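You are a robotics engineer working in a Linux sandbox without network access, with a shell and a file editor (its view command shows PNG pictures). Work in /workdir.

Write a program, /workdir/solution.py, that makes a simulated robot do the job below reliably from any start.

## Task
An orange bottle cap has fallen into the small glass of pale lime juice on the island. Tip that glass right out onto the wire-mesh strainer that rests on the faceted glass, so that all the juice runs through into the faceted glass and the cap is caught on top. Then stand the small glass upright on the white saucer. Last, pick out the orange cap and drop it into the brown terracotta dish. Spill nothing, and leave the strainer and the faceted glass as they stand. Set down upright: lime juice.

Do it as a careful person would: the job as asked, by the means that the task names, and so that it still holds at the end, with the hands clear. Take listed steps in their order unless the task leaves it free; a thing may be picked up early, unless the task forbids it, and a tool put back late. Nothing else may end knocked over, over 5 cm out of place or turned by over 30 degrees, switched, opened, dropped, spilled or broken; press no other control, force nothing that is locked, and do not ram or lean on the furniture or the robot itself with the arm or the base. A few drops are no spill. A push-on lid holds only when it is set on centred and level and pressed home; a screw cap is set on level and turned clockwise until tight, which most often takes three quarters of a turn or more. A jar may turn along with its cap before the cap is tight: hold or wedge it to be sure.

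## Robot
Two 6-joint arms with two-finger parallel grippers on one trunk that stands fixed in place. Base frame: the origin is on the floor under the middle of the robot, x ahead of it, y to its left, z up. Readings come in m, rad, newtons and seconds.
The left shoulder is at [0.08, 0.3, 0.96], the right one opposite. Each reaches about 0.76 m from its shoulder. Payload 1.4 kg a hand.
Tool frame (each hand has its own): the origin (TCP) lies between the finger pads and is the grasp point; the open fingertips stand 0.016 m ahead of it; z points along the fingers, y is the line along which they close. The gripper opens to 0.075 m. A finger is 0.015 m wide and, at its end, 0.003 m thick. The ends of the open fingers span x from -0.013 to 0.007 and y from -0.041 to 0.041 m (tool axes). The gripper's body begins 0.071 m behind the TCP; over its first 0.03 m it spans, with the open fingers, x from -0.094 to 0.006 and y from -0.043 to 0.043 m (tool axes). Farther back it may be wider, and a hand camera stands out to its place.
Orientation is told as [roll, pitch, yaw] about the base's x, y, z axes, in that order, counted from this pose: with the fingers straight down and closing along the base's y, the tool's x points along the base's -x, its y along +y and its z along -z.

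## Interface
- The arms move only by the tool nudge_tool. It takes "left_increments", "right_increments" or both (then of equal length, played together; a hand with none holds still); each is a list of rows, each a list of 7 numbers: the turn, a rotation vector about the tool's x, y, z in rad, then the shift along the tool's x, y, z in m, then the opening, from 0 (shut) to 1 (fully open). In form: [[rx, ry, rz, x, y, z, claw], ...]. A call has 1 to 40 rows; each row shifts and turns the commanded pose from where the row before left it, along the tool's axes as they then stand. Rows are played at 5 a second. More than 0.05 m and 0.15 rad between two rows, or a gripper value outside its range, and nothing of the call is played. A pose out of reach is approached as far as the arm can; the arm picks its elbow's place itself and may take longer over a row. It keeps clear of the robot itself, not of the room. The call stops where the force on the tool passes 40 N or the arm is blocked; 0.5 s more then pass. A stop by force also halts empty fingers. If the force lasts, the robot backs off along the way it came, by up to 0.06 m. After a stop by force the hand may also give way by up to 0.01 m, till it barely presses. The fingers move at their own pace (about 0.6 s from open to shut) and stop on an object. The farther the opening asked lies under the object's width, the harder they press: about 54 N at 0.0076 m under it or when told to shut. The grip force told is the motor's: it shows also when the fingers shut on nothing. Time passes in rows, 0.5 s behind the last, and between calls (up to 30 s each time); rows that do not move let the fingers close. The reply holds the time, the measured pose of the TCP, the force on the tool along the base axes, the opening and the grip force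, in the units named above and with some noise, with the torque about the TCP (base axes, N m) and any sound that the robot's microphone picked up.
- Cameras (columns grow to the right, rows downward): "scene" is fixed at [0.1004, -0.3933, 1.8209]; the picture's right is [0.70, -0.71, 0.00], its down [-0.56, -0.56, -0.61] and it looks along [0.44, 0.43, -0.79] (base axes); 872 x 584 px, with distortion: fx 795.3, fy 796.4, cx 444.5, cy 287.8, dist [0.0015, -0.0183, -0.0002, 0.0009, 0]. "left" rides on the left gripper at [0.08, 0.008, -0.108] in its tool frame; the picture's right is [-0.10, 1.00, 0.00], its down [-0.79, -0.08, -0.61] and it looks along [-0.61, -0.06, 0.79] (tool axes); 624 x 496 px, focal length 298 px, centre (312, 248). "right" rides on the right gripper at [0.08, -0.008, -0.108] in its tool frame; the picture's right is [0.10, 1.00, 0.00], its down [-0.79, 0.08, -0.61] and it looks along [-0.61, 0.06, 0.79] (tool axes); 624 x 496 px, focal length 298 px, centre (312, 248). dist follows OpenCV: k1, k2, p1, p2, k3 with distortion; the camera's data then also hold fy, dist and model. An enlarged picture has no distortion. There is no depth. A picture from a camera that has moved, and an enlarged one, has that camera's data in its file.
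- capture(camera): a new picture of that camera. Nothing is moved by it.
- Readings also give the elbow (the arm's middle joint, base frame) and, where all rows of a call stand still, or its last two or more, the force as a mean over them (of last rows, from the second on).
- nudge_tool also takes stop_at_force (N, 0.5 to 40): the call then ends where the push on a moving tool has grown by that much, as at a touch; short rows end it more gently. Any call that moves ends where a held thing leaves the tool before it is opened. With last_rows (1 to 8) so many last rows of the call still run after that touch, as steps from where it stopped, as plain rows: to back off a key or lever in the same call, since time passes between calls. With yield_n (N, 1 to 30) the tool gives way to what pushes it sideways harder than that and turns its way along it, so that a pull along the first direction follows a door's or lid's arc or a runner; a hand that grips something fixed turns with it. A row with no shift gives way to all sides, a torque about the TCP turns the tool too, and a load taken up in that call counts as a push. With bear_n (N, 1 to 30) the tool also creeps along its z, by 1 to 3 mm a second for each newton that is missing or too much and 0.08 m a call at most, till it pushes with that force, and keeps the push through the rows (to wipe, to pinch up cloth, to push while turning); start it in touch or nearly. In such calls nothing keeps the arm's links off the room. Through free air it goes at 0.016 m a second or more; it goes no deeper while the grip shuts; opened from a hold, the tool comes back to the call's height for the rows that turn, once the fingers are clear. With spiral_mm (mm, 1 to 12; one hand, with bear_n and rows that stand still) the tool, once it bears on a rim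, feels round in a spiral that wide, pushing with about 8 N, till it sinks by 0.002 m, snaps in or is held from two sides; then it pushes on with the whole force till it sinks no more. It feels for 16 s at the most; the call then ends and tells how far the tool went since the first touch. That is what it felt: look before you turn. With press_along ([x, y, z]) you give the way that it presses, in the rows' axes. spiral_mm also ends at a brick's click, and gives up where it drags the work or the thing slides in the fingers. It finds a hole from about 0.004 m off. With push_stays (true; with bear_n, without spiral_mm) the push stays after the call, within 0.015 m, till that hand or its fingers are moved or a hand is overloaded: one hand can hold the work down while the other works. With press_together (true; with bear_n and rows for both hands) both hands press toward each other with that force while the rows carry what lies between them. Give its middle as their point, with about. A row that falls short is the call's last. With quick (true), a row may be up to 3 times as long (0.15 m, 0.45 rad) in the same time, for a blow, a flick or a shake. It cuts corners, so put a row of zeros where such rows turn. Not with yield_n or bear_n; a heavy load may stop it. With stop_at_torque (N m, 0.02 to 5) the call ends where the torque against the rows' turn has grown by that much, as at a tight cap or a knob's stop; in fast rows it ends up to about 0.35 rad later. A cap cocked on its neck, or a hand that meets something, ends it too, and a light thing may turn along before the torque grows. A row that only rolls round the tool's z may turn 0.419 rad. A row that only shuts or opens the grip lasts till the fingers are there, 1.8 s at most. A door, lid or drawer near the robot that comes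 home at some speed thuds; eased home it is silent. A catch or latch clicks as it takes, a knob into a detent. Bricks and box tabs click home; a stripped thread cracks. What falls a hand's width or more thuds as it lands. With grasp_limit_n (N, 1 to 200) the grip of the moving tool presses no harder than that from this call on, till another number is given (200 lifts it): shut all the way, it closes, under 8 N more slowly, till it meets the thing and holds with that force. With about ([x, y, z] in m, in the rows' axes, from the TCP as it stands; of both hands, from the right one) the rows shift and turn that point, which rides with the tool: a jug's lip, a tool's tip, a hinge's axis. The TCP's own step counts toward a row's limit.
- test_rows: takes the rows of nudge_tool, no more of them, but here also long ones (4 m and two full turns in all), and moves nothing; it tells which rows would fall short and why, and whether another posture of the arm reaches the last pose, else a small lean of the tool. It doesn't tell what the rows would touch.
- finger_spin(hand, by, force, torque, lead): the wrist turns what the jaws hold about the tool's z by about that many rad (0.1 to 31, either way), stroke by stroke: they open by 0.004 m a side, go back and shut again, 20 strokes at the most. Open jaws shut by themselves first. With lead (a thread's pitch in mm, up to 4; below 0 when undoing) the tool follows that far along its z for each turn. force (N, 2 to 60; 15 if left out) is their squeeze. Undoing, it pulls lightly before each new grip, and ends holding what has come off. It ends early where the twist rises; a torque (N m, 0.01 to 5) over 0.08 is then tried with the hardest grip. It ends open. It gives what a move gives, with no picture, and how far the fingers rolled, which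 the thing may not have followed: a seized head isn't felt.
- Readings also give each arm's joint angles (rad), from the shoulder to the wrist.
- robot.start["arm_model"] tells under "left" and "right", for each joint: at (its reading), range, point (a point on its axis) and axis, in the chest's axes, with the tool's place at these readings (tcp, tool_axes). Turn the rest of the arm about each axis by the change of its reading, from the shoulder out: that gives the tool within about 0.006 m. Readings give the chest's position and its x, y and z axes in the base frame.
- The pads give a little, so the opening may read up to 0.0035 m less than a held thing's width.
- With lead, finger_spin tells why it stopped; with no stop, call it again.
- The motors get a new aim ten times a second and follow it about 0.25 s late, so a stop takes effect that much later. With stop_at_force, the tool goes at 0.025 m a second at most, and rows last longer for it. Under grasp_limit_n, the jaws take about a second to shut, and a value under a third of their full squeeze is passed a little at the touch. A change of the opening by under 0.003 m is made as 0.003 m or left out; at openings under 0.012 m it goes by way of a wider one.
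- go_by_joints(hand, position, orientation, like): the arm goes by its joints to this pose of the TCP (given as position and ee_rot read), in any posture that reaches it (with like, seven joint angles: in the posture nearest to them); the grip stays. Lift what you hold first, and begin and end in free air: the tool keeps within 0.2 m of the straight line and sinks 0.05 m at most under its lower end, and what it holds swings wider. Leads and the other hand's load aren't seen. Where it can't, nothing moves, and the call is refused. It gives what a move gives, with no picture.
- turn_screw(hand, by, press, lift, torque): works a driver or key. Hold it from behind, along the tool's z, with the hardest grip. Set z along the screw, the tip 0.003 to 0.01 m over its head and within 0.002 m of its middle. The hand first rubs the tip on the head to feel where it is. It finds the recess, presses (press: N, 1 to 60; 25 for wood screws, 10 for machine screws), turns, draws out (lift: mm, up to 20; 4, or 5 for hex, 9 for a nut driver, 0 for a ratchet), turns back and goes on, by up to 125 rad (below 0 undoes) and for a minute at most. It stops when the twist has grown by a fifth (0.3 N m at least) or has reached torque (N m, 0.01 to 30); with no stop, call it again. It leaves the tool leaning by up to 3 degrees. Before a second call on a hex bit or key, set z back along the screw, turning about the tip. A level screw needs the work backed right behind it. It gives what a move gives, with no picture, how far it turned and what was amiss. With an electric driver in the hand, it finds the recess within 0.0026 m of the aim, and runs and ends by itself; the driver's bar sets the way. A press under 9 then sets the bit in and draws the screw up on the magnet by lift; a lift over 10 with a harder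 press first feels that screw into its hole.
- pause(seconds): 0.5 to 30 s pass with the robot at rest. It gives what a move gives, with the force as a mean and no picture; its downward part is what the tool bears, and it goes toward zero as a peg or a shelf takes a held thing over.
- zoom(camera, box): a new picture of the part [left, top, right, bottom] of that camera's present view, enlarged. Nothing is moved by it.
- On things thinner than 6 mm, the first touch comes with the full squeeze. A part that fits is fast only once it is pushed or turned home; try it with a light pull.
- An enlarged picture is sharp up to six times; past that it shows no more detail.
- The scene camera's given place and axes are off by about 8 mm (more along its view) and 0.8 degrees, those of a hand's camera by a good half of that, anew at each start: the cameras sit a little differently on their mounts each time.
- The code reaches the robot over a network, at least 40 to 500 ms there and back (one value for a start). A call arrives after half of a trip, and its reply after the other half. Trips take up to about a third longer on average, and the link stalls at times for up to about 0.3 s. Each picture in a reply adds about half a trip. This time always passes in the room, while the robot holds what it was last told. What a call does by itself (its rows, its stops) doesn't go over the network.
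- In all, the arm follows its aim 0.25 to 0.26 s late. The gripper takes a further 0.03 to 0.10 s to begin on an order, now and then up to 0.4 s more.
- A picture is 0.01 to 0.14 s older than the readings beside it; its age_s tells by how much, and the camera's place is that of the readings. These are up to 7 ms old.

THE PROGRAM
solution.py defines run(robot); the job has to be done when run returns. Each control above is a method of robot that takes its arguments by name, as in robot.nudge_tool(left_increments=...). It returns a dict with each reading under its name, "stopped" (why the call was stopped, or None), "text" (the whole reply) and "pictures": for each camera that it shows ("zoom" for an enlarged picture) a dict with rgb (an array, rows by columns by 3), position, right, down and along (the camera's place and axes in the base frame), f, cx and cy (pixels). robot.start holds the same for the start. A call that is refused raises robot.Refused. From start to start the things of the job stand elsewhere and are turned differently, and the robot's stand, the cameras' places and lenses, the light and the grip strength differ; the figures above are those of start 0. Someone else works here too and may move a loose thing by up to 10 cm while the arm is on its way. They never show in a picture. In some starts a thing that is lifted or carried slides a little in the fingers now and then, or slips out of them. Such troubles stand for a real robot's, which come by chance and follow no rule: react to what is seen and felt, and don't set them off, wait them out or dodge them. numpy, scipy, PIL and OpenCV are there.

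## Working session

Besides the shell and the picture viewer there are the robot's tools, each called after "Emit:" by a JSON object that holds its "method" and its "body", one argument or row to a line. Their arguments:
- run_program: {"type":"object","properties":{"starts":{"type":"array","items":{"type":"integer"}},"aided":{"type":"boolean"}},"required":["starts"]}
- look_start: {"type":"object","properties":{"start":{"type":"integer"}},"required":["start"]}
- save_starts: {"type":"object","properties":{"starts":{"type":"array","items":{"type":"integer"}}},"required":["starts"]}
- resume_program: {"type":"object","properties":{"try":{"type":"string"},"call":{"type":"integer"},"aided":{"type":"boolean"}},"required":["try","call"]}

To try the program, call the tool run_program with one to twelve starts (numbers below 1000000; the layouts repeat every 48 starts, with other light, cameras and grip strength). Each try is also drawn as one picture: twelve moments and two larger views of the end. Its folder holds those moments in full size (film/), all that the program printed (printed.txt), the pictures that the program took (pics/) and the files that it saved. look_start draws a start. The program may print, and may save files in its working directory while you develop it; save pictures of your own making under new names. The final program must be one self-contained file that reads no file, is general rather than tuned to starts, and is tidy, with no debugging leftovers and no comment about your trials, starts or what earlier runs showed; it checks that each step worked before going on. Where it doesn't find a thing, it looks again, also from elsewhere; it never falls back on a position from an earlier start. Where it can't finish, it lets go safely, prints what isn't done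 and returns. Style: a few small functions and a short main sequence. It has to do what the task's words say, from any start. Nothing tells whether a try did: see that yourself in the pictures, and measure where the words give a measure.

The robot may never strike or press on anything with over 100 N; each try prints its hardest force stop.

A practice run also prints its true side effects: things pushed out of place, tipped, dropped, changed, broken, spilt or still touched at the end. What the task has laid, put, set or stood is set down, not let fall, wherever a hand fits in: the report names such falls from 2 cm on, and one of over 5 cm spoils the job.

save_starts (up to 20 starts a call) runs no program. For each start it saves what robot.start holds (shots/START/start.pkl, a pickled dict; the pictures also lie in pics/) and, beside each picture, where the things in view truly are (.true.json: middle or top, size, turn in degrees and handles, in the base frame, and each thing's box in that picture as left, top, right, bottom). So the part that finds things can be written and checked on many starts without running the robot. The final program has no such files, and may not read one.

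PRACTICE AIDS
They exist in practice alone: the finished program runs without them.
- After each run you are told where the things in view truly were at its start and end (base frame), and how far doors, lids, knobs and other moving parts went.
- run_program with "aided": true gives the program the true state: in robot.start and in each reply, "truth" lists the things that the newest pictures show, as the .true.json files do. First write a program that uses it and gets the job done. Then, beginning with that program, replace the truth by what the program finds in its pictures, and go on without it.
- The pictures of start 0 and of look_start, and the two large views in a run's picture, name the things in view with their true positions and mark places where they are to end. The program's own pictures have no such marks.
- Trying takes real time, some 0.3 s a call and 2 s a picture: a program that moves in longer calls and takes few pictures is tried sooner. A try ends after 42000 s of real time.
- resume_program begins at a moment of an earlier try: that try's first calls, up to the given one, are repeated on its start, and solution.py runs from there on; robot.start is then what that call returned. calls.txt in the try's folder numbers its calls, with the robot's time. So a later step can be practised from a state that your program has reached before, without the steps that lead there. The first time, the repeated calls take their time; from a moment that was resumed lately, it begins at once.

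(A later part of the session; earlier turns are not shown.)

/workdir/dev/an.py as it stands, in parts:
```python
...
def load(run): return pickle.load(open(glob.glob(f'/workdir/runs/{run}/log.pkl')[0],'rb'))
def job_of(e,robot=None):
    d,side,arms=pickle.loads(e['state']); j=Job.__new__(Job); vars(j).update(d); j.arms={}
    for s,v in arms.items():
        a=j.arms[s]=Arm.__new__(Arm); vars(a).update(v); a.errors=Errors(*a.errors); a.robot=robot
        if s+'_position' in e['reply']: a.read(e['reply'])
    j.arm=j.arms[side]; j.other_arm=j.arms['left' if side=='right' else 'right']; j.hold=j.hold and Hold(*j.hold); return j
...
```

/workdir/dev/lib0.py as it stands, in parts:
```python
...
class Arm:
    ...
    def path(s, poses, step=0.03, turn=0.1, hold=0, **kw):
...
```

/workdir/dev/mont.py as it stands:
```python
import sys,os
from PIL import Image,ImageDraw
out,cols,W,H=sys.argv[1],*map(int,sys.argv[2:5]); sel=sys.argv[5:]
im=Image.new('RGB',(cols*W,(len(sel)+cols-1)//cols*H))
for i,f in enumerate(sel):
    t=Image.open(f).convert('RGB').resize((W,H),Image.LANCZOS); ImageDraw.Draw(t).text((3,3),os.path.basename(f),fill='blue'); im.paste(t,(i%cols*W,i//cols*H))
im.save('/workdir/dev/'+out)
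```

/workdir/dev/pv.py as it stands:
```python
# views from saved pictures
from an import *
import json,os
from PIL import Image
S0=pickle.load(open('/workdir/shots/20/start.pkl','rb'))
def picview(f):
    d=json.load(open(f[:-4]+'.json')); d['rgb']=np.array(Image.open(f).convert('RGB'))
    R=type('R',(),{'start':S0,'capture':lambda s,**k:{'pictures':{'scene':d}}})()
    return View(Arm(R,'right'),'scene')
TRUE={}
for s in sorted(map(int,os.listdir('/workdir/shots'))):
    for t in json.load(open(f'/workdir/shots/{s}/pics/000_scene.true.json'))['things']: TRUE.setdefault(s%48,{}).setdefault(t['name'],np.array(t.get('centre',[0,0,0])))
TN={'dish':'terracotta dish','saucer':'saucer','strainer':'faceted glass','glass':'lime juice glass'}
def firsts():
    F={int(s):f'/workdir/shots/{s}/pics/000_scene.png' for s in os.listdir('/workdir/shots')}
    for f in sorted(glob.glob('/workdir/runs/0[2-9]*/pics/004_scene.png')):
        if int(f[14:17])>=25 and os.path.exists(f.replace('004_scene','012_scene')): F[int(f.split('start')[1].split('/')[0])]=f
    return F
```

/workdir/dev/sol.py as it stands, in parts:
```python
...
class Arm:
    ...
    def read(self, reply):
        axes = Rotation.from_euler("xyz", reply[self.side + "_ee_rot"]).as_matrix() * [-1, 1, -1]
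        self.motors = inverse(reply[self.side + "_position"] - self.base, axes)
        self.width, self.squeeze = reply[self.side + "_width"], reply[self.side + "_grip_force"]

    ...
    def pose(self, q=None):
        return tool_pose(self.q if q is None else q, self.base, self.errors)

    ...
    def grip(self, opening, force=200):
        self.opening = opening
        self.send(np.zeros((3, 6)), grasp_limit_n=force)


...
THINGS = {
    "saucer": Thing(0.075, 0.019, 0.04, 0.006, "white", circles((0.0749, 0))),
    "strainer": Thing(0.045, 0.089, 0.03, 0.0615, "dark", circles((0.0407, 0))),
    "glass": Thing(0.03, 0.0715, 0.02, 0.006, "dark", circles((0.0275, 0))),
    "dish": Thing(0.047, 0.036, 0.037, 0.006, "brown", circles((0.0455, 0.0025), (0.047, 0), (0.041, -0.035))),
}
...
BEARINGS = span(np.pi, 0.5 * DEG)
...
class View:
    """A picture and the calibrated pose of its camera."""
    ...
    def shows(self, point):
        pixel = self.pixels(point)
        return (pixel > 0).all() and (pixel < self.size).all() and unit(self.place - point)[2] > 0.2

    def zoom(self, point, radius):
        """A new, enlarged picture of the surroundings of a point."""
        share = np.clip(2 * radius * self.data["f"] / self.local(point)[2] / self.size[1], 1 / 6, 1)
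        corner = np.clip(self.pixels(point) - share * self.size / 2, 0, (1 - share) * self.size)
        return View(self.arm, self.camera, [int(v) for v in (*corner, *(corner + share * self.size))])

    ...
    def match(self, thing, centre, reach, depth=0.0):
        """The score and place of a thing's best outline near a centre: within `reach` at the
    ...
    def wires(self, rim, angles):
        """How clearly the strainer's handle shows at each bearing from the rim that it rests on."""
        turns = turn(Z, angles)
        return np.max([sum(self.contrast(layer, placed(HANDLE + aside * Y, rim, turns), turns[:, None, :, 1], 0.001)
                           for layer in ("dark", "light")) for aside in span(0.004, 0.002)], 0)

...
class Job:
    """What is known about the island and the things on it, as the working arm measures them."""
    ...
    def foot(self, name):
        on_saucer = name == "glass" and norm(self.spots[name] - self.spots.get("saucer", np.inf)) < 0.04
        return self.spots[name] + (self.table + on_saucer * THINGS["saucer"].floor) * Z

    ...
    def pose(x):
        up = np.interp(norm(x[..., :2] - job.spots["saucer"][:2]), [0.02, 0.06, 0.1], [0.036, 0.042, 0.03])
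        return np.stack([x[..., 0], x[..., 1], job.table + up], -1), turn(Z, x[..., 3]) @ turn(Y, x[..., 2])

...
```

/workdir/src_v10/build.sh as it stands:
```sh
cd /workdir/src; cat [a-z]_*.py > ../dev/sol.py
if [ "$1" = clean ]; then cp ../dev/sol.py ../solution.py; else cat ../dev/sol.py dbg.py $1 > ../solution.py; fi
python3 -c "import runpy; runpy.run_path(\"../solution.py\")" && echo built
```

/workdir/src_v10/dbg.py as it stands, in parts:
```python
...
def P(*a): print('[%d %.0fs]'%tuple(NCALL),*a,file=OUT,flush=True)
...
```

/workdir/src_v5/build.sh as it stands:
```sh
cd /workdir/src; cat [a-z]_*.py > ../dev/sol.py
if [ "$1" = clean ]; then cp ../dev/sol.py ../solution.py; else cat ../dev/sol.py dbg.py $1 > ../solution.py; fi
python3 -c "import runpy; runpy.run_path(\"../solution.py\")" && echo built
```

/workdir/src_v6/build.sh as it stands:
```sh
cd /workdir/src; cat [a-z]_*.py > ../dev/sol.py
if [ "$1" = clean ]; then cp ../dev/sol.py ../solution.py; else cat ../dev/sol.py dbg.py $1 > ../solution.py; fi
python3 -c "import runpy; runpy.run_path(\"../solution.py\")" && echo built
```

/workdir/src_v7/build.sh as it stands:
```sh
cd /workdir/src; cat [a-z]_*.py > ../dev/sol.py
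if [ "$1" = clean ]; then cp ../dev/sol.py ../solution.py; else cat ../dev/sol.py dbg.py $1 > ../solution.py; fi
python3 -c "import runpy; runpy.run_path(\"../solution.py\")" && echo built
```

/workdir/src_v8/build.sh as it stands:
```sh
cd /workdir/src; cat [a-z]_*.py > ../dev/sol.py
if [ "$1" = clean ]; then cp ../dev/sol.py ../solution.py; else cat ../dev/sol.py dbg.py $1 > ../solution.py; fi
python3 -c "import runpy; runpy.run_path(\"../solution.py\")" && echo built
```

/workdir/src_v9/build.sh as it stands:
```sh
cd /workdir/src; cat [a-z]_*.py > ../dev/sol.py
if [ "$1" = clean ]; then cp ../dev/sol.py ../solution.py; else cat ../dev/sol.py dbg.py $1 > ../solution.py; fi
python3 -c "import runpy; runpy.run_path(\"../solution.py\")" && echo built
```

View /workdir/runs/065_start1094/film.png

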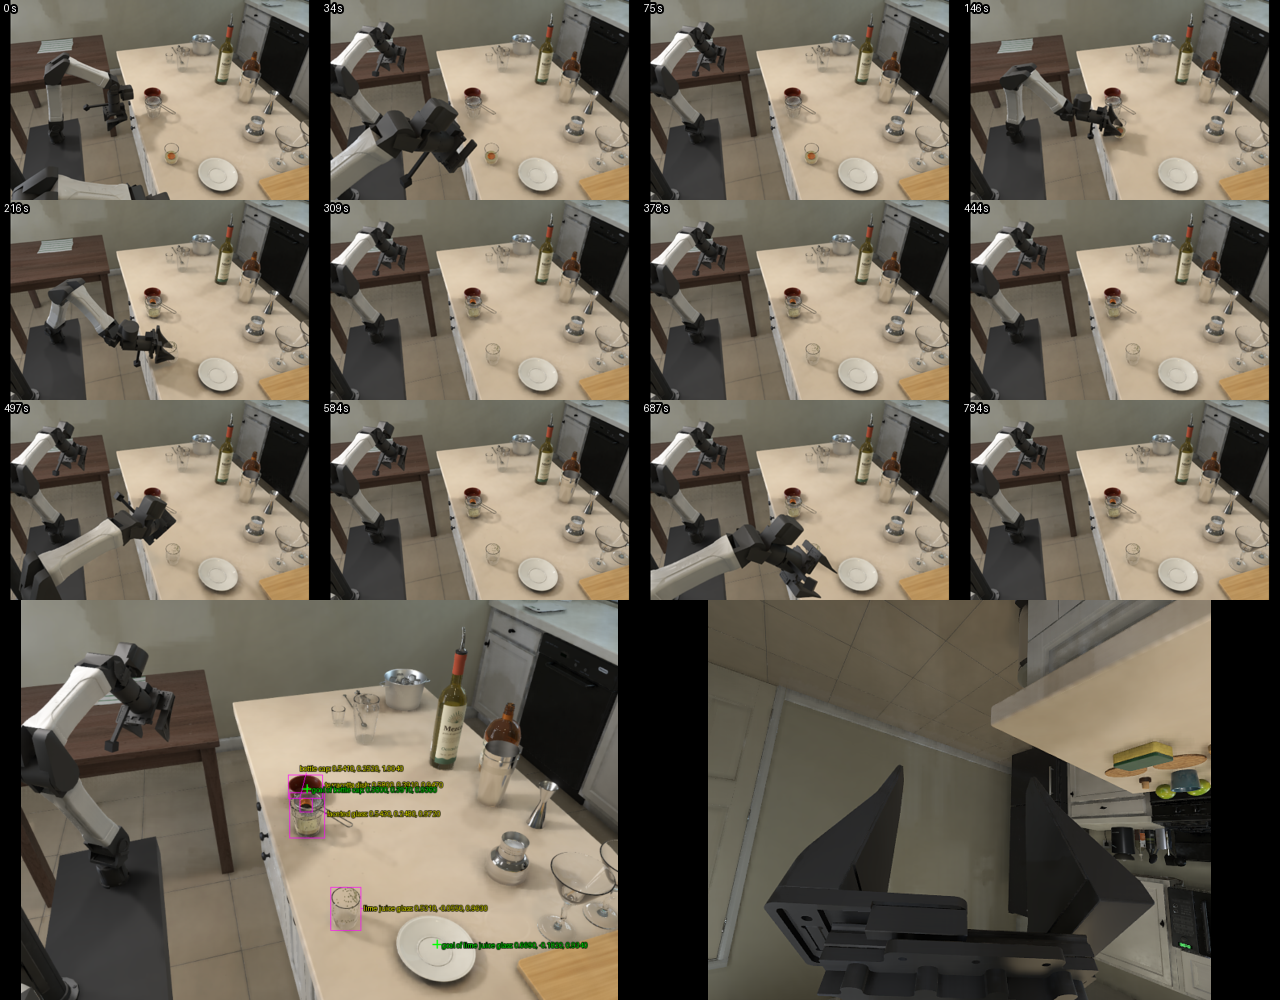

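```bash
cd /workdir/dev; P=../runs/065_start1094/pics; python mont.py m.png 4 400 300 $P/007_zoom.png $P/143_zoom.png $P/144_zoom.png $P/145_zoom.png $P/148_right.png $P/154_right.png $P/161_right.png $P/162_zoom.png $P/169_right.png $P/174_right.png $P/180_right.png $P/181_zoom.png
cat > t5.py <<'E'
from pv import *
top=np.array([0.543,0.248,0.972+0.044]); th=THINGS['strainer']
for n in '006_scene 007_zoom 142_scene 143_zoom 144_zoom 145_zoom 148_right 149_zoom 154_right 155_zoom 161_right 162_zoom 163_zoom 164_zoom 174_right 175_zoom 180_right 181_zoom 182_zoom 183_zoom'.split():
    v=picview(f'/workdir/runs/065_start1094/pics/{n}.png')
    if v.shows(top):
        s,p=v.match(th,v.match(th,top,0.052)[1],0.004,0.04); print(n,'%.2f'%s,(p-top)*1e3,'wires %.2f'%v.wires(p,BEARINGS).max())
    else: print(n,'-')
E
python t5.py
```

```text
006_scene 0.44 [-6.7 -7.3 -7.7] wires 0.58
007_zoom 0.52 [ -5.5  -4.1 -10.6] wires 0.72
142_scene 0.31 [ -5.1  -0.5 -13.1] wires 0.62
143_zoom 0.36 [-6.2 -9.1 -6.5] wires 0.72
144_zoom 0.36 [-5.3 -5.4 -9.5] wires 0.69
145_zoom -
148_right 0.02 [11.  36.8  1.1] wires 0.03
149_zoom -
154_right 0.17 [-24.2  -4.   -0.5] wires 0.27
155_zoom -
161_right 0.21 [-18.9 -14.3  -8.5] wires 0.41
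162_zoom -
163_zoom 0.20 [-13.   -9.3 -13.9] wires 0.47
164_zoom 0.19 [-11.8  -8.4 -15.1] wires 0.41
174_right 0.27 [59.9 -5.2 -4.3] wires 0.19
175_zoom 0.19 [11.3 17.4  2.4] wires 0.18
180_right 0.26 [ -4.7  10.9 -23.9] wires 0.66
181_zoom 0.31 [ -6.1   0.9 -19.6] wires 0.69
182_zoom 0.32 [ -6.4   0.3 -19.1] wires 0.69
183_zoom 0.33 [ -6.5   0.4 -19.1] wires 0.69
```

View /workdir/dev/m.png

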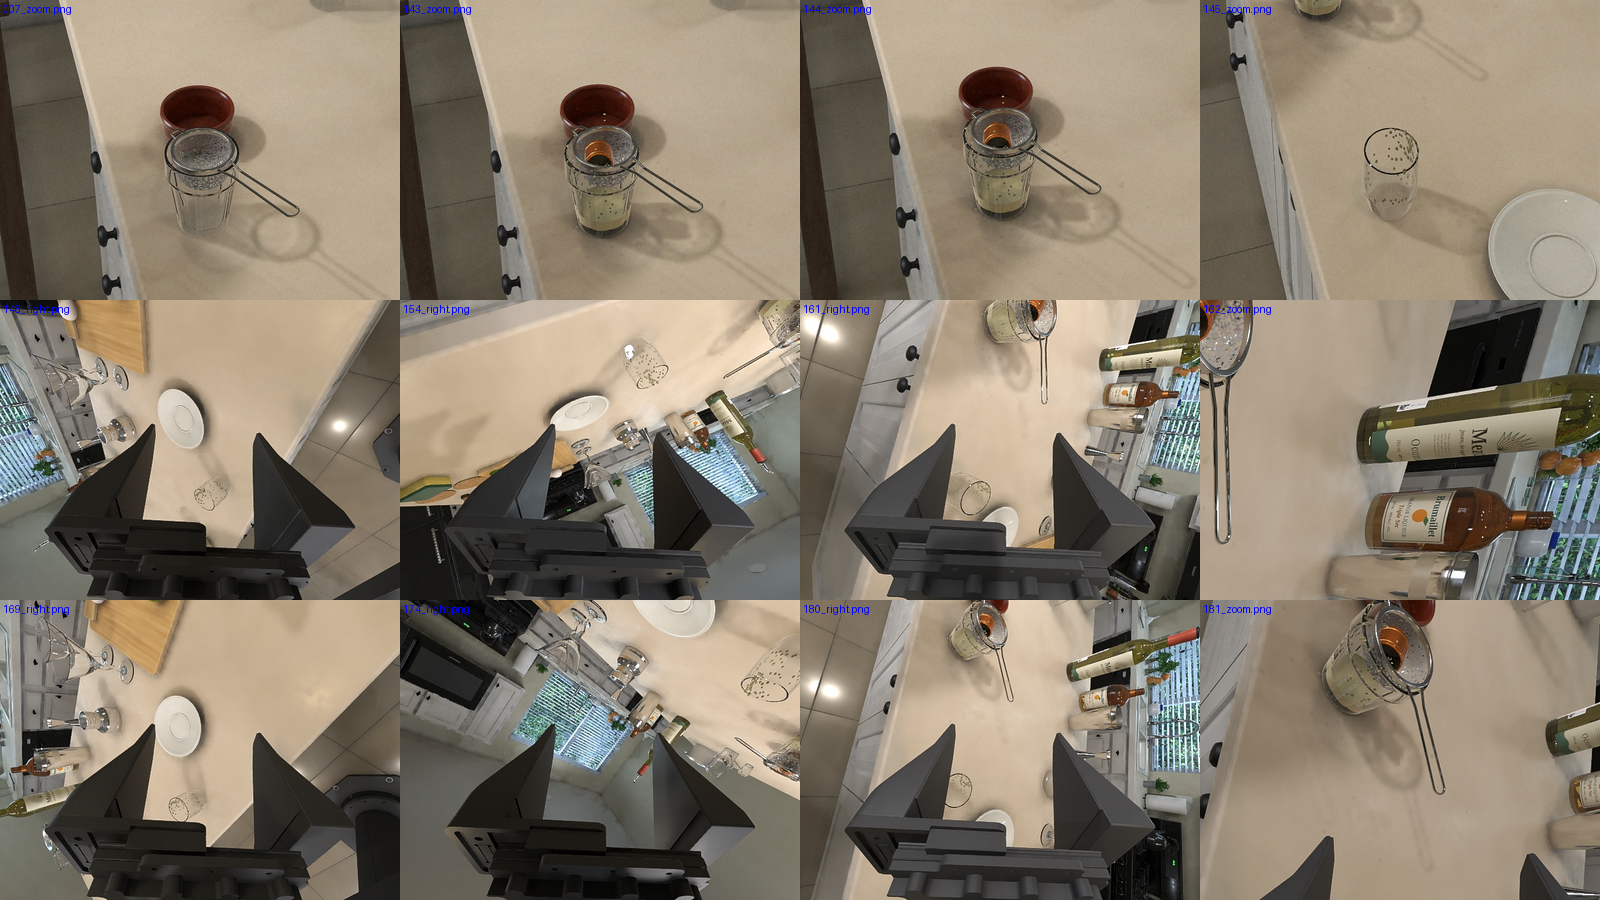

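```bash
cd /workdir/dev; P=../runs/065_start1093/pics; python mont.py m.png 4 400 290 $P/089_zoom.png $P/180_zoom.png $P/184_zoom.png $P/189_zoom.png $P/213_zoom.png $P/217_zoom.png $P/222_zoom.png $P/253_zoom.png $P/258_zoom.png $P/291_zoom.png $P/340_zoom.png $P/373_scene.png; sed -n '165,200p' ../runs/065_start1093/calls.txt | cut -c1-100 | head -12
```

```text
165 363.3 s nudge_tool
166 364.5 s nudge_tool
167 366.2 s nudge_tool
168 368.0 s nudge_tool
169 369.1 s nudge_tool
170 371.1 s nudge_tool
171 372.2 s nudge_tool
172 375.7 s nudge_tool
173 377.6 s pause
174 379.3 s nudge_tool
175 381.5 s nudge_tool
176 383.8 s nudge_tool
```

View /workdir/dev/m.png

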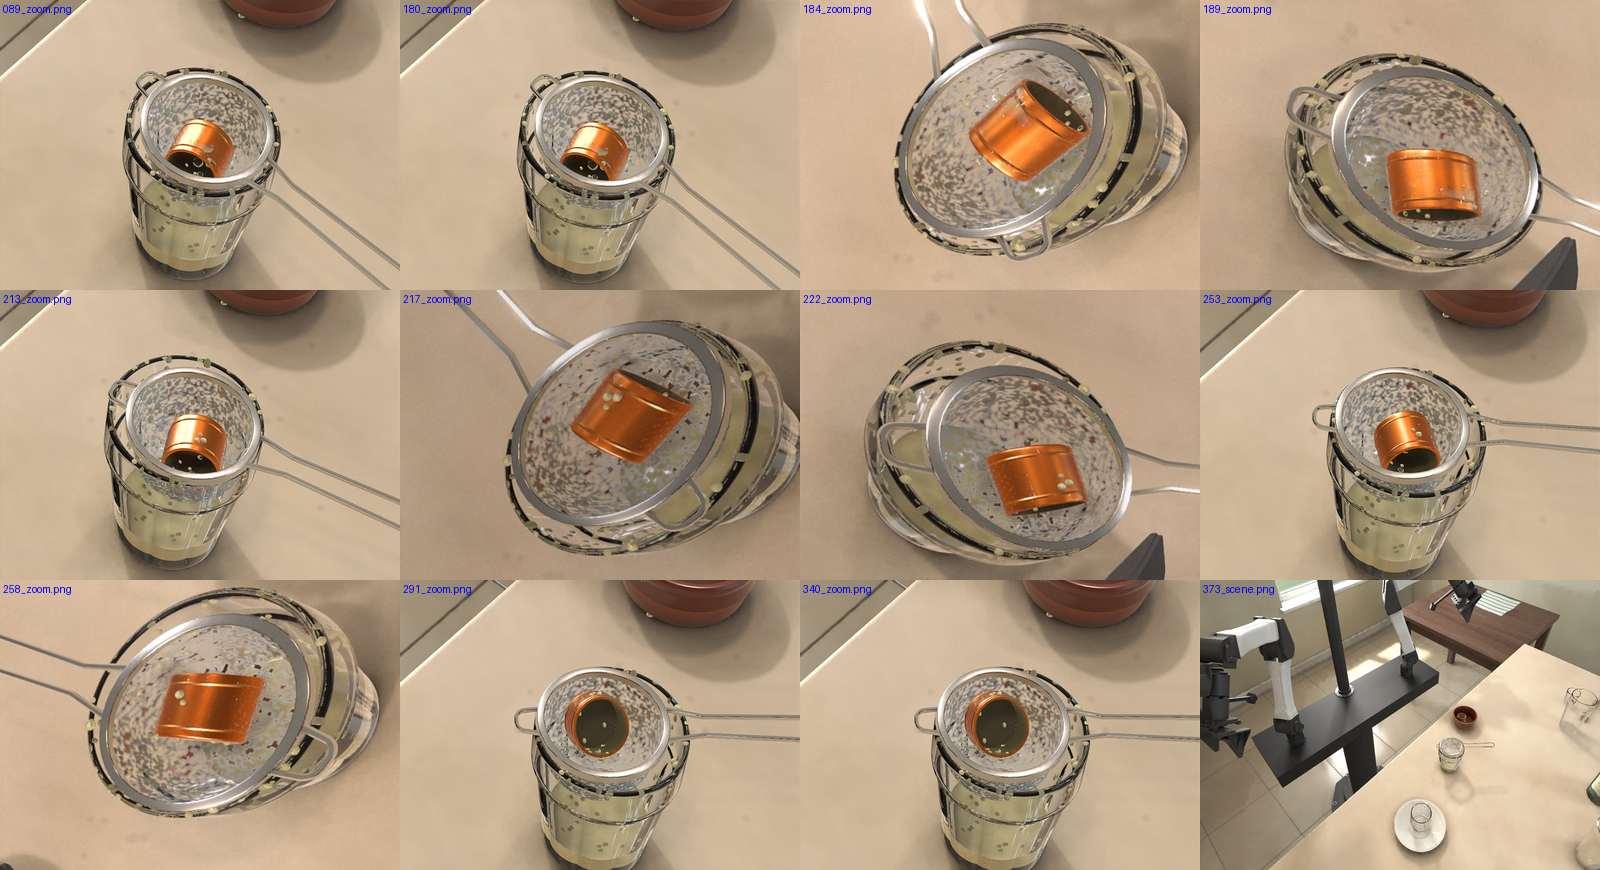

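```bash
cd /workdir/src; awk '$1>=135 && $1<=165 {printf "%s:%s ", $1, substr($4,1,3)}' ../runs/065_start1093/calls.txt; cat > only3.py <<'E'
STEPS={"put the cap in the dish": move_cap}
E
sh build.sh only3.py; cat mkres.py
```

```text
135:nud 136:cap 137:zoo 138:nud 139:nud 140:nud 141:nud 142:nud 143:nud 144:nud 145:cap 146:zoo 147:cap 148:zoo 149:cap 150:cap 151:zoo 152:zoo 153:cap 154:zoo 155:cap 156:zoo 157:nud 158:nud 159:cap 160:zoo 161:nud 162:nud 163:cap 164:zoo 165:nud built
# usage: mkres.py bodyfile run:call ...   -> builds solution.py that restores the job and runs body(job)
import sys,pickle,base64,os
os.system('sh /workdir/src/build.sh'); sys.path.insert(0,'/workdir/dev')
from an import *
S=[]
for a in sys.argv[2:]:
    run,n=a.split(':'); L=load(run); i=[k for k,e in enumerate(L) if e['n']==int(n)][0]
    k=max(k for k in range(i+1) if 'right_position' in L[k]['reply'])
    S.append((np.r_[L[k]['reply']['right_position'],L[k]['reply']['left_position']],L[min(i+1,len(L)-1)]['state'],int(n),pickle.dumps([e for e in L[:i+1] if e['call']=='capture' and e['kw']['camera']=='scene' and 'look_around' in e['stack']][-1]['reply'])))
open('/workdir/solution.py','a').write('''
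import base64
STATES=pickle.loads(base64.b64decode(%r))
%s
def _run(robot):
    job=Job(robot); here=np.r_[robot.start['right_position'],robot.start['left_position']]
    _,st,NCALL[0],SC=min(STATES,key=lambda s:norm(s[0]-here)); d,side,arms=pickle.loads(st); vars(job).update(d)
    for s,v in arms.items():
        a=job.arms[s]; vars(a).update(v); a.errors=Errors(*a.errors); a.read(robot.start)
    job.arm=job.arms[side]; job.scene=View(type('A',(Arm,),{})(type('R',(),{'start':robot.start,'capture':lambda s,**k:pickle.loads(SC)})(),side),'scene'); job.other_arm=job.arms['left' if side=='right' else 'right']; job.cap=job.cap and Cap(*job.cap); job.hold=job.hold and Hold(*job.hold); body(job)
'''%(base64.b64encode(pickle.dumps(S)),open(sys.argv[1]).read()))
```

```bash
cd /workdir/src; cat > only3.py <<'E'
_run0=_run
def _run(robot):
    if robot.start['t']>50:
        for k in list(STEPS)[:2]: del STEPS[k]
    _run0(robot)
E
sh build.sh only3.py
```

```text
built
```

Emit:
{"method": "resume_program", "body": {
  "try": "065_start1093",
  "call": 144,
  "aided": true
}}

```text
start 1093: the program ran to its end; ended at 483 s after 75 calls; force stops 0; side effects: none; picture: runs/066_start1093/film.png
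truly, at the start (base frame, m): lime juice glass middle [0.521, -0.231, 0.954], turned -86.0 degrees; faceted glass middle [0.57, 0.025, 0.963], turned -119.0 degrees; salt saucer top [0.651, -0.195, 0.924], turned -88.0 degrees; bottle cap middle [0.521, -0.231, 0.935], turned -86.0 degrees; terracotta dish middle [0.484, 0.215, 0.937], turned -57.0 degrees; saucer middle [0.651, -0.195, 0.928], turned -88.0 degrees; tea strainer middle [0.619, 0.025, 1.009], turned -179.0 degrees; top left island unit drawer middle [0.637, 0.558, 0.78], slid to 0.0 (shut 0.0, open 0.475); right middle island unit door middle [0.486, -0.177, 0.51], turned to 0.0 degrees (shut 0.0, open 108.0); left middle island unit door middle [0.467, 0.11, 0.51], turned to 0.0 degrees (shut 0.0, open 108.0)
truly, at the end (base frame, m): lime juice glass middle [0.65, -0.192, 0.96], turned -92.0 degrees; faceted glass middle [0.57, 0.025, 0.963], turned -119.0 degrees; bottle cap middle [0.493, 0.218, 0.94], turned 52.0 degrees; terracotta dish middle [0.484, 0.215, 0.937], turned -57.0 degrees
truly, parts that move: top left island unit drawer slides from 0 (shut) to 475 (open) mm: 0 at the start, 0 to 0 on the way, 0 at the end; right middle island unit door turns from 0 (shut) to 108 (open) degrees: 0 at the start, 0 to 0 on the way, 0 at the end; left middle island unit door turns from 0 (shut) to 108 (open) degrees: 0 at the start, 0 to 0 on the way, 0 at the end; right island unit drawer slides from 0 (shut) to 475 (open) mm: 0 at the start, 0 to 0 on the way, 0 at the end
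```

Emit:
{"method": "run_program", "body": {
  "starts": [1093,1094],
  "aided": true
}}

```text
start 1093: the program ran to its end; ended at 394 s after 188 calls; force stops 0; side effects: none; picture: runs/067_start1093/film.png
truly, at the start (base frame, m): lime juice glass middle [0.521, -0.231, 0.954], turned -86.0 degrees; faceted glass middle [0.57, 0.025, 0.963], turned -119.0 degrees; salt saucer top [0.651, -0.195, 0.924], turned -88.0 degrees; bottle cap middle [0.521, -0.231, 0.935], turned -86.0 degrees; terracotta dish middle [0.484, 0.215, 0.937], turned -57.0 degrees; saucer middle [0.651, -0.195, 0.928], turned -88.0 degrees; tea strainer middle [0.619, 0.025, 1.009], turned -179.0 degrees; top left island unit drawer middle [0.637, 0.558, 0.78], slid to 0.0 (shut 0.0, open 0.475); right middle island unit door middle [0.486, -0.177, 0.51], turned to 0.0 degrees (shut 0.0, open 108.0); left middle island unit door middle [0.467, 0.11, 0.51], turned to 0.0 degrees (shut 0.0, open 108.0)
truly, at the end (base frame, m): lime juice glass middle [0.652, -0.193, 0.96], turned -97.0 degrees; faceted glass middle [0.57, 0.025, 0.963], turned -119.0 degrees; bottle cap middle [0.479, 0.211, 0.94], turned -130.0 degrees; terracotta dish middle [0.484, 0.215, 0.937], turned -57.0 degrees
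truly, parts that move: top left island unit drawer slides from 0 (shut) to 475 (open) mm: 0 at the start, 0 to 0 on the way, 0 at the end; right middle island unit door turns from 0 (shut) to 108 (open) degrees: 0 at the start, 0 to 0 on the way, 0 at the end; left middle island unit door turns from 0 (shut) to 108 (open) degrees: 0 at the start, 0 to 0 on the way, 0 at the end
Trouble: the glass slid down in the fingers.

start 1094: the program ran to its end; ended at 774 s after 489 calls; force stops 0; side effects: none; picture: runs/067_start1094/film.png
truly, at the start (base frame, m): lime juice glass middle [0.527, -0.052, 0.963], turned -93.0 degrees; faceted glass middle [0.543, 0.248, 0.972], turned 177.0 degrees; salt saucer top [0.669, -0.182, 0.934], turned -114.0 degrees; bottle cap middle [0.527, -0.052, 0.945], turned -93.0 degrees; terracotta dish middle [0.58, 0.391, 0.947], turned 170.0 degrees; tea strainer middle [0.565, 0.205, 1.019], turned 117.0 degrees; saucer middle [0.669, -0.182, 0.937], turned -114.0 degrees; right island unit drawer middle [0.676, -0.439, 0.791], slid to 0.0 (shut 0.0, open 0.475); left middle island unit door middle [0.513, 0.294, 0.52], turned to 0.0 degrees (shut 0.0, open 108.0)
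truly, at the end (base frame, m): lime juice glass middle [0.527, -0.051, 0.963], turned -100.0 degrees; faceted glass middle [0.543, 0.248, 0.972], turned 177.0 degrees; salt saucer top [0.669, -0.182, 0.934], turned -114.0 degrees; bottle cap middle [0.543, 0.245, 1.004], turned -38.0 degrees; terracotta dish middle [0.58, 0.391, 0.947], turned 170.0 degrees
truly, parts that move: right island unit drawer slides from 0 (shut) to 475 (open) mm: 0 at the start, 0 to 0 on the way, 0 at the end; left middle island unit door turns from 0 (shut) to 108 (open) degrees: 0 at the start, 0 to 0 on the way, 0 at the end; right middle island unit door turns from 0 (shut) to 108 (open) degrees: 0 at the start, 0 to 0 on the way, 0 at the end
Trouble: the strainer is nowhere to be seen.
Trouble: the strainer is nowhere to be seen.
Trouble: the strainer is nowhere to be seen.
Trouble: the strainer is nowhere to be seen.
Trouble: the strainer is nowhere to be seen.
Trouble: the strainer is nowhere to be seen.
Trouble: the strainer is nowhere to be seen.
Trouble: the strainer is nowhere to be seen.
Not done: stand the glass on the saucer; put the cap in the dish.
```

```bash
cd /workdir/runs; for r in 066_start1093 067_start1093; do echo == $r; grep -E 'calibrate|_cap|pinch' $r/dbg.txt | cut -c1-230; done; cd ../dev; python an.py 066_start1093 44 62
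```

```text
== 066_start1093
[26 377s] calibrate ('right', '[ -0.8  28.4 -31.   93.4  28.3 -51.7  -4.8  -2.1  -0.   -6.9   2.1  -3.1  -2.1  -6.3  -5.5 -16.4   0.9  -6.6   4.7   5.1   2.2]', '0.9179 edge 0.224 2 hdl 0')
[31 387s] spot_cap dish [ 1.3  5.5 77. ]
[33 387s] spot_cap strainer [ 0.9  4.2 77. ]
[43 413s] measure_cap at [ 3.1 -3.7 74.4] axis 105 el 0 true [ 4. -6. 77.] axis 107 tilt 90
[43 413s] plan_pinch left margin 3.0 w 33.1 held [11.6 -0.  12.3] pitch 39 tilt -1 skew 1
[43 413s] plan_pinch right margin 3.5 w 33.1 held [11.3 -0.  11.8] pitch 44 tilt 0 skew 0
[43 413s] plan_pinch right margin 3.5 w 33.1 held [11.3 -0.  11.8] pitch 44 tilt 0 skew 0
[55 444s] take_cap 0.023
[72 481s] release_cap None
[75 481s] spot_cap dish [-88.3 207.2  21.5]
== 067_start1093
[30 67s] calibrate ('right', '[  0.9  13.2 -13.2  90.6  27.8 -54.5  -1.4  -3.    0.   -6.4   2.1  -2.9  -1.5  -8.7  -4.6 -23.6  -2.   -4.8   7.9   1.8   3. ]', '0.9202 edge 0.091 3 hdl 0')
[151 303s] spot_cap dish [ 3.7 10.8 77. ]
[153 303s] spot_cap strainer [ 3.9 10.4 77. ]
[163 331s] measure_cap at [ 5.6  7.  77. ] axis 94 el 0 true [ 6.  6. 77.] axis 93 tilt 90
[163 331s] plan_pinch left margin 3.3 w 41.1 held [10.1  0.  16.9] pitch 40 tilt 0 skew 0
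[163 331s] plan_pinch right margin 3.3 w 32.4 held [10.6  0.  17.3] pitch 40 tilt 0 skew 0
[163 331s] plan_pinch right margin 3.3 w 32.4 held [10.6  0.  17.3] pitch 40 tilt 0 skew 0
[174 361s] take_cap 0.023
[185 392s] release_cap None
[188 392s] spot_cap dish [-103.4  200.5   21.5]
44 426s travel/play w74.6 G [  80 -217   42] tilt 0 cap [ 4 -6 77] 90
45 428s settle/play w74.6 G [  80 -217   42] tilt 0 cap [ 4 -6 77] 90
46 429s settle/play w74.6 G [  80 -217   42] tilt 0 cap [ 4 -6 77] 90
47 430s take_c/grip w33.4 G [  80 -217   42] tilt 0 cap [ 4 -6 77] 90
48 432s follow/play w33.4 G [  80 -217   42] tilt 0 cap [ 4 -6 77] 90
49 433s settle/play w33.4 G [  80 -217   42] tilt 0 cap [ 4 -6 77] 90
50 434s settle/play w33.4 G [  80 -217   42] tilt 0 cap [ 4 -6 77] 90
51 436s follow/play w33.4 G [  80 -217   42] tilt 0 cap [ 3 -5 77] 90
52 437s settle/play w33.4 G [  80 -217   42] tilt 0 cap [ 3 -5 77] 90
53 440s take_c/grip w23.0 G [  80 -217   42] tilt 0 cap [ 3 -2 78] 97
54 441s take_c/play w23.0 G [  80 -217   42] tilt 0 cap [-2 -6 92] 97
55 444s take_c/play w23.0 G [  80 -217   42] tilt 0 cap [ -2  -5 143] 95
56 451s travel/play w23.0 G [  80 -217   42] tilt 0 cap [-45 157 145] 97
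57 453s settle/play w23.0 G [  80 -217   42] tilt 0 cap [-83 194  98] 98
58 454s settle/play w23.0 G [  80 -217   42] tilt 0 cap [-82 194  99] 98
59 456s settle/play w23.0 G [  80 -217   42] tilt 0 cap [-82 193 102] 98
62 459s follow/play w23.0 G [  80 -217   42] tilt 0 cap [-80 196  43] 97
```

```bash
cd /workdir/src; cat > peek.py <<'E'
def _run(robot):
    job=Job(robot); arm=job.arm
    P(arm.width, arm.pose()[0]*1e3, arm.pose()[1].round(2).tolist(), {k:(v['centre'],v['yaw'],v['tilt']) for k,v in TR.items() if 'cap' in k or 'strainer' in k})
    View(arm,'scene').zoom(np.array([0.57,0.025,1.01]),0.06); View(arm,'right').zoom(arm.pose()[0]+0.01*arm.pose()[1][:,2],0.05)
    arm.opening=arm.width; arm.grip(0,10)
    P(arm.width, arm.pose()[0]*1e3, {k:(v['centre'],v['yaw'],v['tilt']) for k,v in TR.items() if 'cap' in k or 'strainer' in k})
    View(arm,'scene').zoom(np.array([0.57,0.025,1.01]),0.06); View(arm,'right').zoom(arm.pose()[0]+0.01*arm.pose()[1][:,2],0.05)
E
sh build.sh peek.py
```

```text
built
```

Emit:
{"method": "resume_program", "body": {
  "try": "065_start1093",
  "call": 171,
  "aided": true
}}

```text
start 1093: the program ran to its end; ended at 381 s after 9 calls; force stops 0; side effects: liqueur/cap is still touched; picture: runs/068_start1093/film.png
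truly, at the start (base frame, m): lime juice glass middle [0.521, -0.231, 0.954], turned -86.0 degrees; faceted glass middle [0.57, 0.025, 0.963], turned -119.0 degrees; salt saucer top [0.651, -0.195, 0.924], turned -88.0 degrees; bottle cap middle [0.521, -0.231, 0.935], turned -86.0 degrees; terracotta dish middle [0.484, 0.215, 0.937], turned -57.0 degrees; saucer middle [0.651, -0.195, 0.928], turned -88.0 degrees; tea strainer middle [0.619, 0.025, 1.009], turned -179.0 degrees; top left island unit drawer middle [0.637, 0.558, 0.78], slid to 0.0 (shut 0.0, open 0.475); right middle island unit door middle [0.486, -0.177, 0.51], turned to 0.0 degrees (shut 0.0, open 108.0); left middle island unit door middle [0.467, 0.11, 0.51], turned to 0.0 degrees (shut 0.0, open 108.0)
truly, at the end (base frame, m): lime juice glass middle [0.65, -0.192, 0.96], turned -92.0 degrees; faceted glass middle [0.574, 0.024, 0.965], turned -119.0 degrees; bottle cap middle [0.589, 0.022, 0.997], turned 35.0 degrees; terracotta dish middle [0.484, 0.215, 0.937], turned -57.0 degrees; tea strainer middle [0.629, 0.033, 1.007], turned -169.0 degrees; saucer middle [0.651, -0.195, 0.928], turned -88.0 degrees; shaker cap middle [0.925, -0.172, 1.003], turned -86.0 degrees; shaker strainer top middle [0.925, -0.172, 0.955], turned -86.0 degrees
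truly, parts that move: top left island unit drawer slides from 0 (shut) to 475 (open) mm: 0 at the start, 0 to 0 on the way, 0 at the end; right middle island unit door turns from 0 (shut) to 108 (open) degrees: 0 at the start, 0 to 0 on the way, 0 at the end; left middle island unit door turns from 0 (shut) to 108 (open) degrees: 0 at the start, 0 to 0 on the way, 0 at the end
```

```bash
cd /workdir/dev; cat ../runs/068_start1093/dbg.txt; python mont.py m.png 4 480 380 ../runs/068_start1093/pics/*zoom.png; ls ../runs/068_start1093/pics/*zoom.png | wc -l
```

```text
[0 0s] 0.0334 [ 569.3   30.6 1036.3] [[-0.63, -0.23, 0.74], [-0.08, 0.97, 0.23], [-0.78, 0.08, -0.63]] {'bottle cap': ([0.577, 0.024, 0.997], -11.0, 62), 'tea strainer': ([0.62, 0.028, 1.012], 176.0, 27)}
[5 378s] 0.0 [ 569.    34.  1039.1] {'bottle cap': ([0.589, 0.022, 0.997], 35.0, 97), 'tea strainer': ([0.629, 0.033, 1.007], -169.0, 10), 'shaker cap': ([0.925, -0.172, 1.003], -86.0, 180), 'shaker strainer top': ([0.925, -0.172, 0.955], -86.0, 0)}
4
```

View /workdir/dev/m.png

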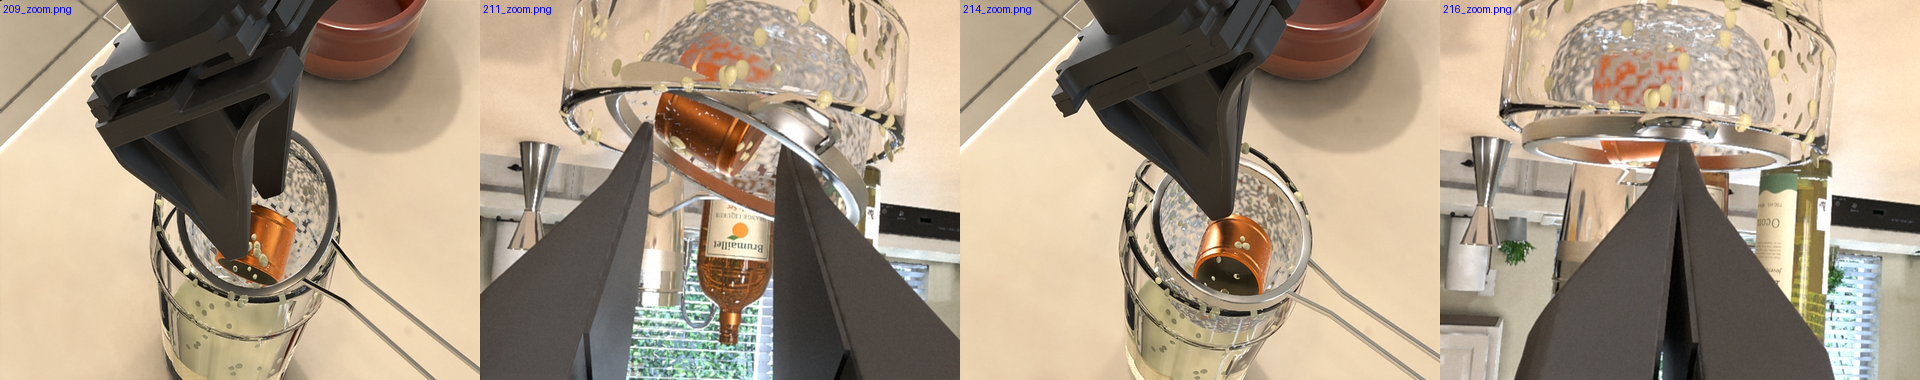

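```bash
cd /workdir/dev; cat > t6.py <<'E'
from an import *
import os,re
rows=[]
for d in sorted(glob.glob('/workdir/runs/'+sys.argv[1])):
    if not os.path.exists(d+'/log.pkl'): continue
    txt=open(d+'/dbg.txt').read()
    M={int(m[1]):(np.array(m[2].split(),float),np.array(m[3].split(),float)) for m in re.finditer(r'\[(\d+) \d+s\] measure_cap at \[(.*?)\].*?true \[(.*?)\]',txt)}
    if not M: continue
    L=load(d[14:]); TR={}
    for i,e in enumerate(L):
        TR.update(e['truth'])
        if e['stack'][-2:]==['take_cap','grip'] and e['kw']['grasp_limit_n']<100 and i+2<len(L) and 'bottle cap' in L[i+1]['truth']:
            m,t=M[max(k for k in M if k<e['n'])]
            j=job_of(L[i+1]); j.arm.slack=job_of(L[i+2]).arm.slack; p,R=j.arm.pose(); y=R[:,1]
            F=np.array(TR['faceted glass']['centre'])-0.045*Z
            c=np.array(L[i+1]['truth']['bottle cap']['centre'])-F
            armerr=(c-(p-j.foot('strainer')))@y*1e3   # true hand minus believed hand
            ok=j.arm.width>0.012
            rows.append((d[14:17]+'_'+d[23:],j.arm.side[0],(m-t)@y,armerr if ok else np.nan))
print('; '.join('%s%s %.0f %.0f'%r for r in rows if not abs(r[2]+r[3])<2.8))
A=np.array([r[2:] for r in rows]); A=A[~np.isnan(A).any(1)]
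print(len(A),'rms measure %.1f arm %.1f total %.1f'%(*np.sqrt((A**2).mean(0)),np.sqrt((A.sum(1)**2).mean())))
for s in 'lr':
    B=np.array([r[2:] for r in rows if r[1]==s]); print(s,len(B),np.nanmean(B,0),np.nanstd(B,0),np.nanstd(B.sum(1)).round(1))
E
python t6.py '0[4-6]*'
```

```text
057_1043r -0 -7; 062_1058r 0 nan; 066_1093r 2 0; 067_1093r 1 2
41 rms measure 0.9 arm 1.3 total 1.5
l 6 [ 0.7 -0.6] [0.9 0.4] 0.7
r 36 [-0.1 -0.2] [0.8 1.4] 1.6
```

```bash
cd /workdir; grep -B4 pause runs/065_start1093/calls.txt | tail -11 | tr '\n' ';'
```

```text
205 445.5 s nudge_tool;206 446.6 s nudge_tool;207 448.2 s nudge_tool;208 452.1 s nudge_tool;209 454.0 s pause;--;241 521.8 s nudge_tool;242 523.9 s nudge_tool;243 525.2 s nudge_tool;244 528.5 s nudge_tool;245 530.4 s pause;
```

Emit:
{"method": "resume_program", "body": {
  "try": "065_start1093",
  "call": 207,
  "aided": true
}}

```text
start 1093: the program ran to its end; ended at 457 s after 9 calls; force stops 0; side effects: fine strainer was pushed out of place; picture: runs/069_start1093/film.png
truly, at the start (base frame, m): lime juice glass middle [0.521, -0.231, 0.954], turned -86.0 degrees; faceted glass middle [0.57, 0.025, 0.963], turned -119.0 degrees; salt saucer top [0.651, -0.195, 0.924], turned -88.0 degrees; bottle cap middle [0.521, -0.231, 0.935], turned -86.0 degrees; terracotta dish middle [0.484, 0.215, 0.937], turned -57.0 degrees; saucer middle [0.651, -0.195, 0.928], turned -88.0 degrees; tea strainer middle [0.619, 0.025, 1.009], turned -179.0 degrees; top left island unit drawer middle [0.637, 0.558, 0.78], slid to 0.0 (shut 0.0, open 0.475); right middle island unit door middle [0.486, -0.177, 0.51], turned to 0.0 degrees (shut 0.0, open 108.0); left middle island unit door middle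 [0.467, 0.11, 0.51], turned to 0.0 degrees (shut 0.0, open 108.0)
truly, at the end (base frame, m): lime juice glass middle [0.65, -0.192, 0.96], turned -92.0 degrees; faceted glass middle [0.57, 0.025, 0.963], turned -119.0 degrees; bottle cap middle [0.563, 0.017, 0.995], turned -137.0 degrees; terracotta dish middle [0.484, 0.215, 0.937], turned -57.0 degrees; tea strainer middle [0.602, 0.054, 1.009], turned -139.0 degrees; saucer middle [0.651, -0.195, 0.928], turned -88.0 degrees; shaker cap middle [0.925, -0.172, 1.003], turned -86.0 degrees; shaker strainer top middle [0.925, -0.172, 0.955], turned -86.0 degrees
truly, parts that move: top left island unit drawer slides from 0 (shut) to 475 (open) mm: 0 at the start, 0 to 0 on the way, 0 at the end; right middle island unit door turns from 0 (shut) to 108 (open) degrees: 0 at the start, 0 to 0 on the way, 0 at the end; left middle island unit door turns from 0 (shut) to 108 (open) degrees: 0 at the start, 0 to 0 on the way, 0 at the end
```

Emit:
{"method": "resume_program", "body": {
  "try": "065_start1093",
  "call": 243,
  "aided": true
}}

```text
start 1093: the program ran to its end; ended at 533 s after 9 calls; force stops 0; side effects: fine strainer was pushed out of place; liqueur/cap is still touched; picture: runs/070_start1093/film.png
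truly, at the start (base frame, m): lime juice glass middle [0.521, -0.231, 0.954], turned -86.0 degrees; faceted glass middle [0.57, 0.025, 0.963], turned -119.0 degrees; salt saucer top [0.651, -0.195, 0.924], turned -88.0 degrees; bottle cap middle [0.521, -0.231, 0.935], turned -86.0 degrees; terracotta dish middle [0.484, 0.215, 0.937], turned -57.0 degrees; saucer middle [0.651, -0.195, 0.928], turned -88.0 degrees; tea strainer middle [0.619, 0.025, 1.009], turned -179.0 degrees; top left island unit drawer middle [0.637, 0.558, 0.78], slid to 0.0 (shut 0.0, open 0.475); right middle island unit door middle [0.486, -0.177, 0.51], turned to 0.0 degrees (shut 0.0, open 108.0); left middle island unit door middle [0.467, 0.11, 0.51], turned to 0.0 degrees (shut 0.0, open 108.0)
truly, at the end (base frame, m): lime juice glass middle [0.65, -0.192, 0.96], turned -92.0 degrees; faceted glass middle [0.57, 0.025, 0.963], turned -119.0 degrees; bottle cap middle [0.569, 0.029, 0.997], turned 73.0 degrees; terracotta dish middle [0.484, 0.215, 0.937], turned -57.0 degrees; tea strainer middle [0.601, 0.057, 1.009], turned -139.0 degrees; saucer middle [0.651, -0.195, 0.928], turned -88.0 degrees
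truly, parts that move: top left island unit drawer slides from 0 (shut) to 475 (open) mm: 0 at the start, 0 to 0 on the way, 0 at the end; right middle island unit door turns from 0 (shut) to 108 (open) degrees: 0 at the start, 0 to 0 on the way, 0 at the end; left middle island unit door turns from 0 (shut) to 108 (open) degrees: 0 at the start, 0 to 0 on the way, 0 at the end
```

```bash
cd /workdir/dev; cat ../runs/0{69,70}_start1093/dbg.txt | cut -c1-220; python mont.py m.png 4 400 310 ../runs/0{69,70}_start1093/pics/*zoom.png
```

```text
[0 0s] 0.04 [ 567.2   32.5 1035.9] [[-0.59, -0.42, 0.69], [-0.2, 0.9, 0.37], [-0.78, 0.08, -0.62]] {'bottle cap': ([0.578, 0.026, 0.998], 5.0, 60), 'tea strainer': ([0.613, 0.05, 1.011], -157.0, 20), 'shaker cap': ([0.92
[5 455s] 0.0 [ 567.8   35.3 1040.5] {'bottle cap': ([0.563, 0.017, 0.995], -137.0, 90), 'tea strainer': ([0.602, 0.054, 1.009], -139.0, 14), 'shaker cap': ([0.925, -0.172, 1.003], -86.0, 180), 'shaker strainer top': ([0.
[0 0s] 0.0333 [ 567.2   31.9 1044.4] [[-0.34, -0.82, 0.46], [-0.48, 0.57, 0.67], [-0.81, 0.0, -0.59]] {'bottle cap': ([0.571, 0.027, 0.995], 62.0, 93), 'tea strainer': ([0.601, 0.056, 1.009], -139.0, 14), 'shaker cap': (
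[5 530s] 0.0198 [ 567.9   31.6 1044.9] {'bottle cap': ([0.569, 0.029, 0.997], 73.0, 102), 'tea strainer': ([0.601, 0.057, 1.009], -139.0, 14), 'shaker cap': ([0.925, -0.172, 1.003], -86.0, 180), 'shaker strainer top': ([
```

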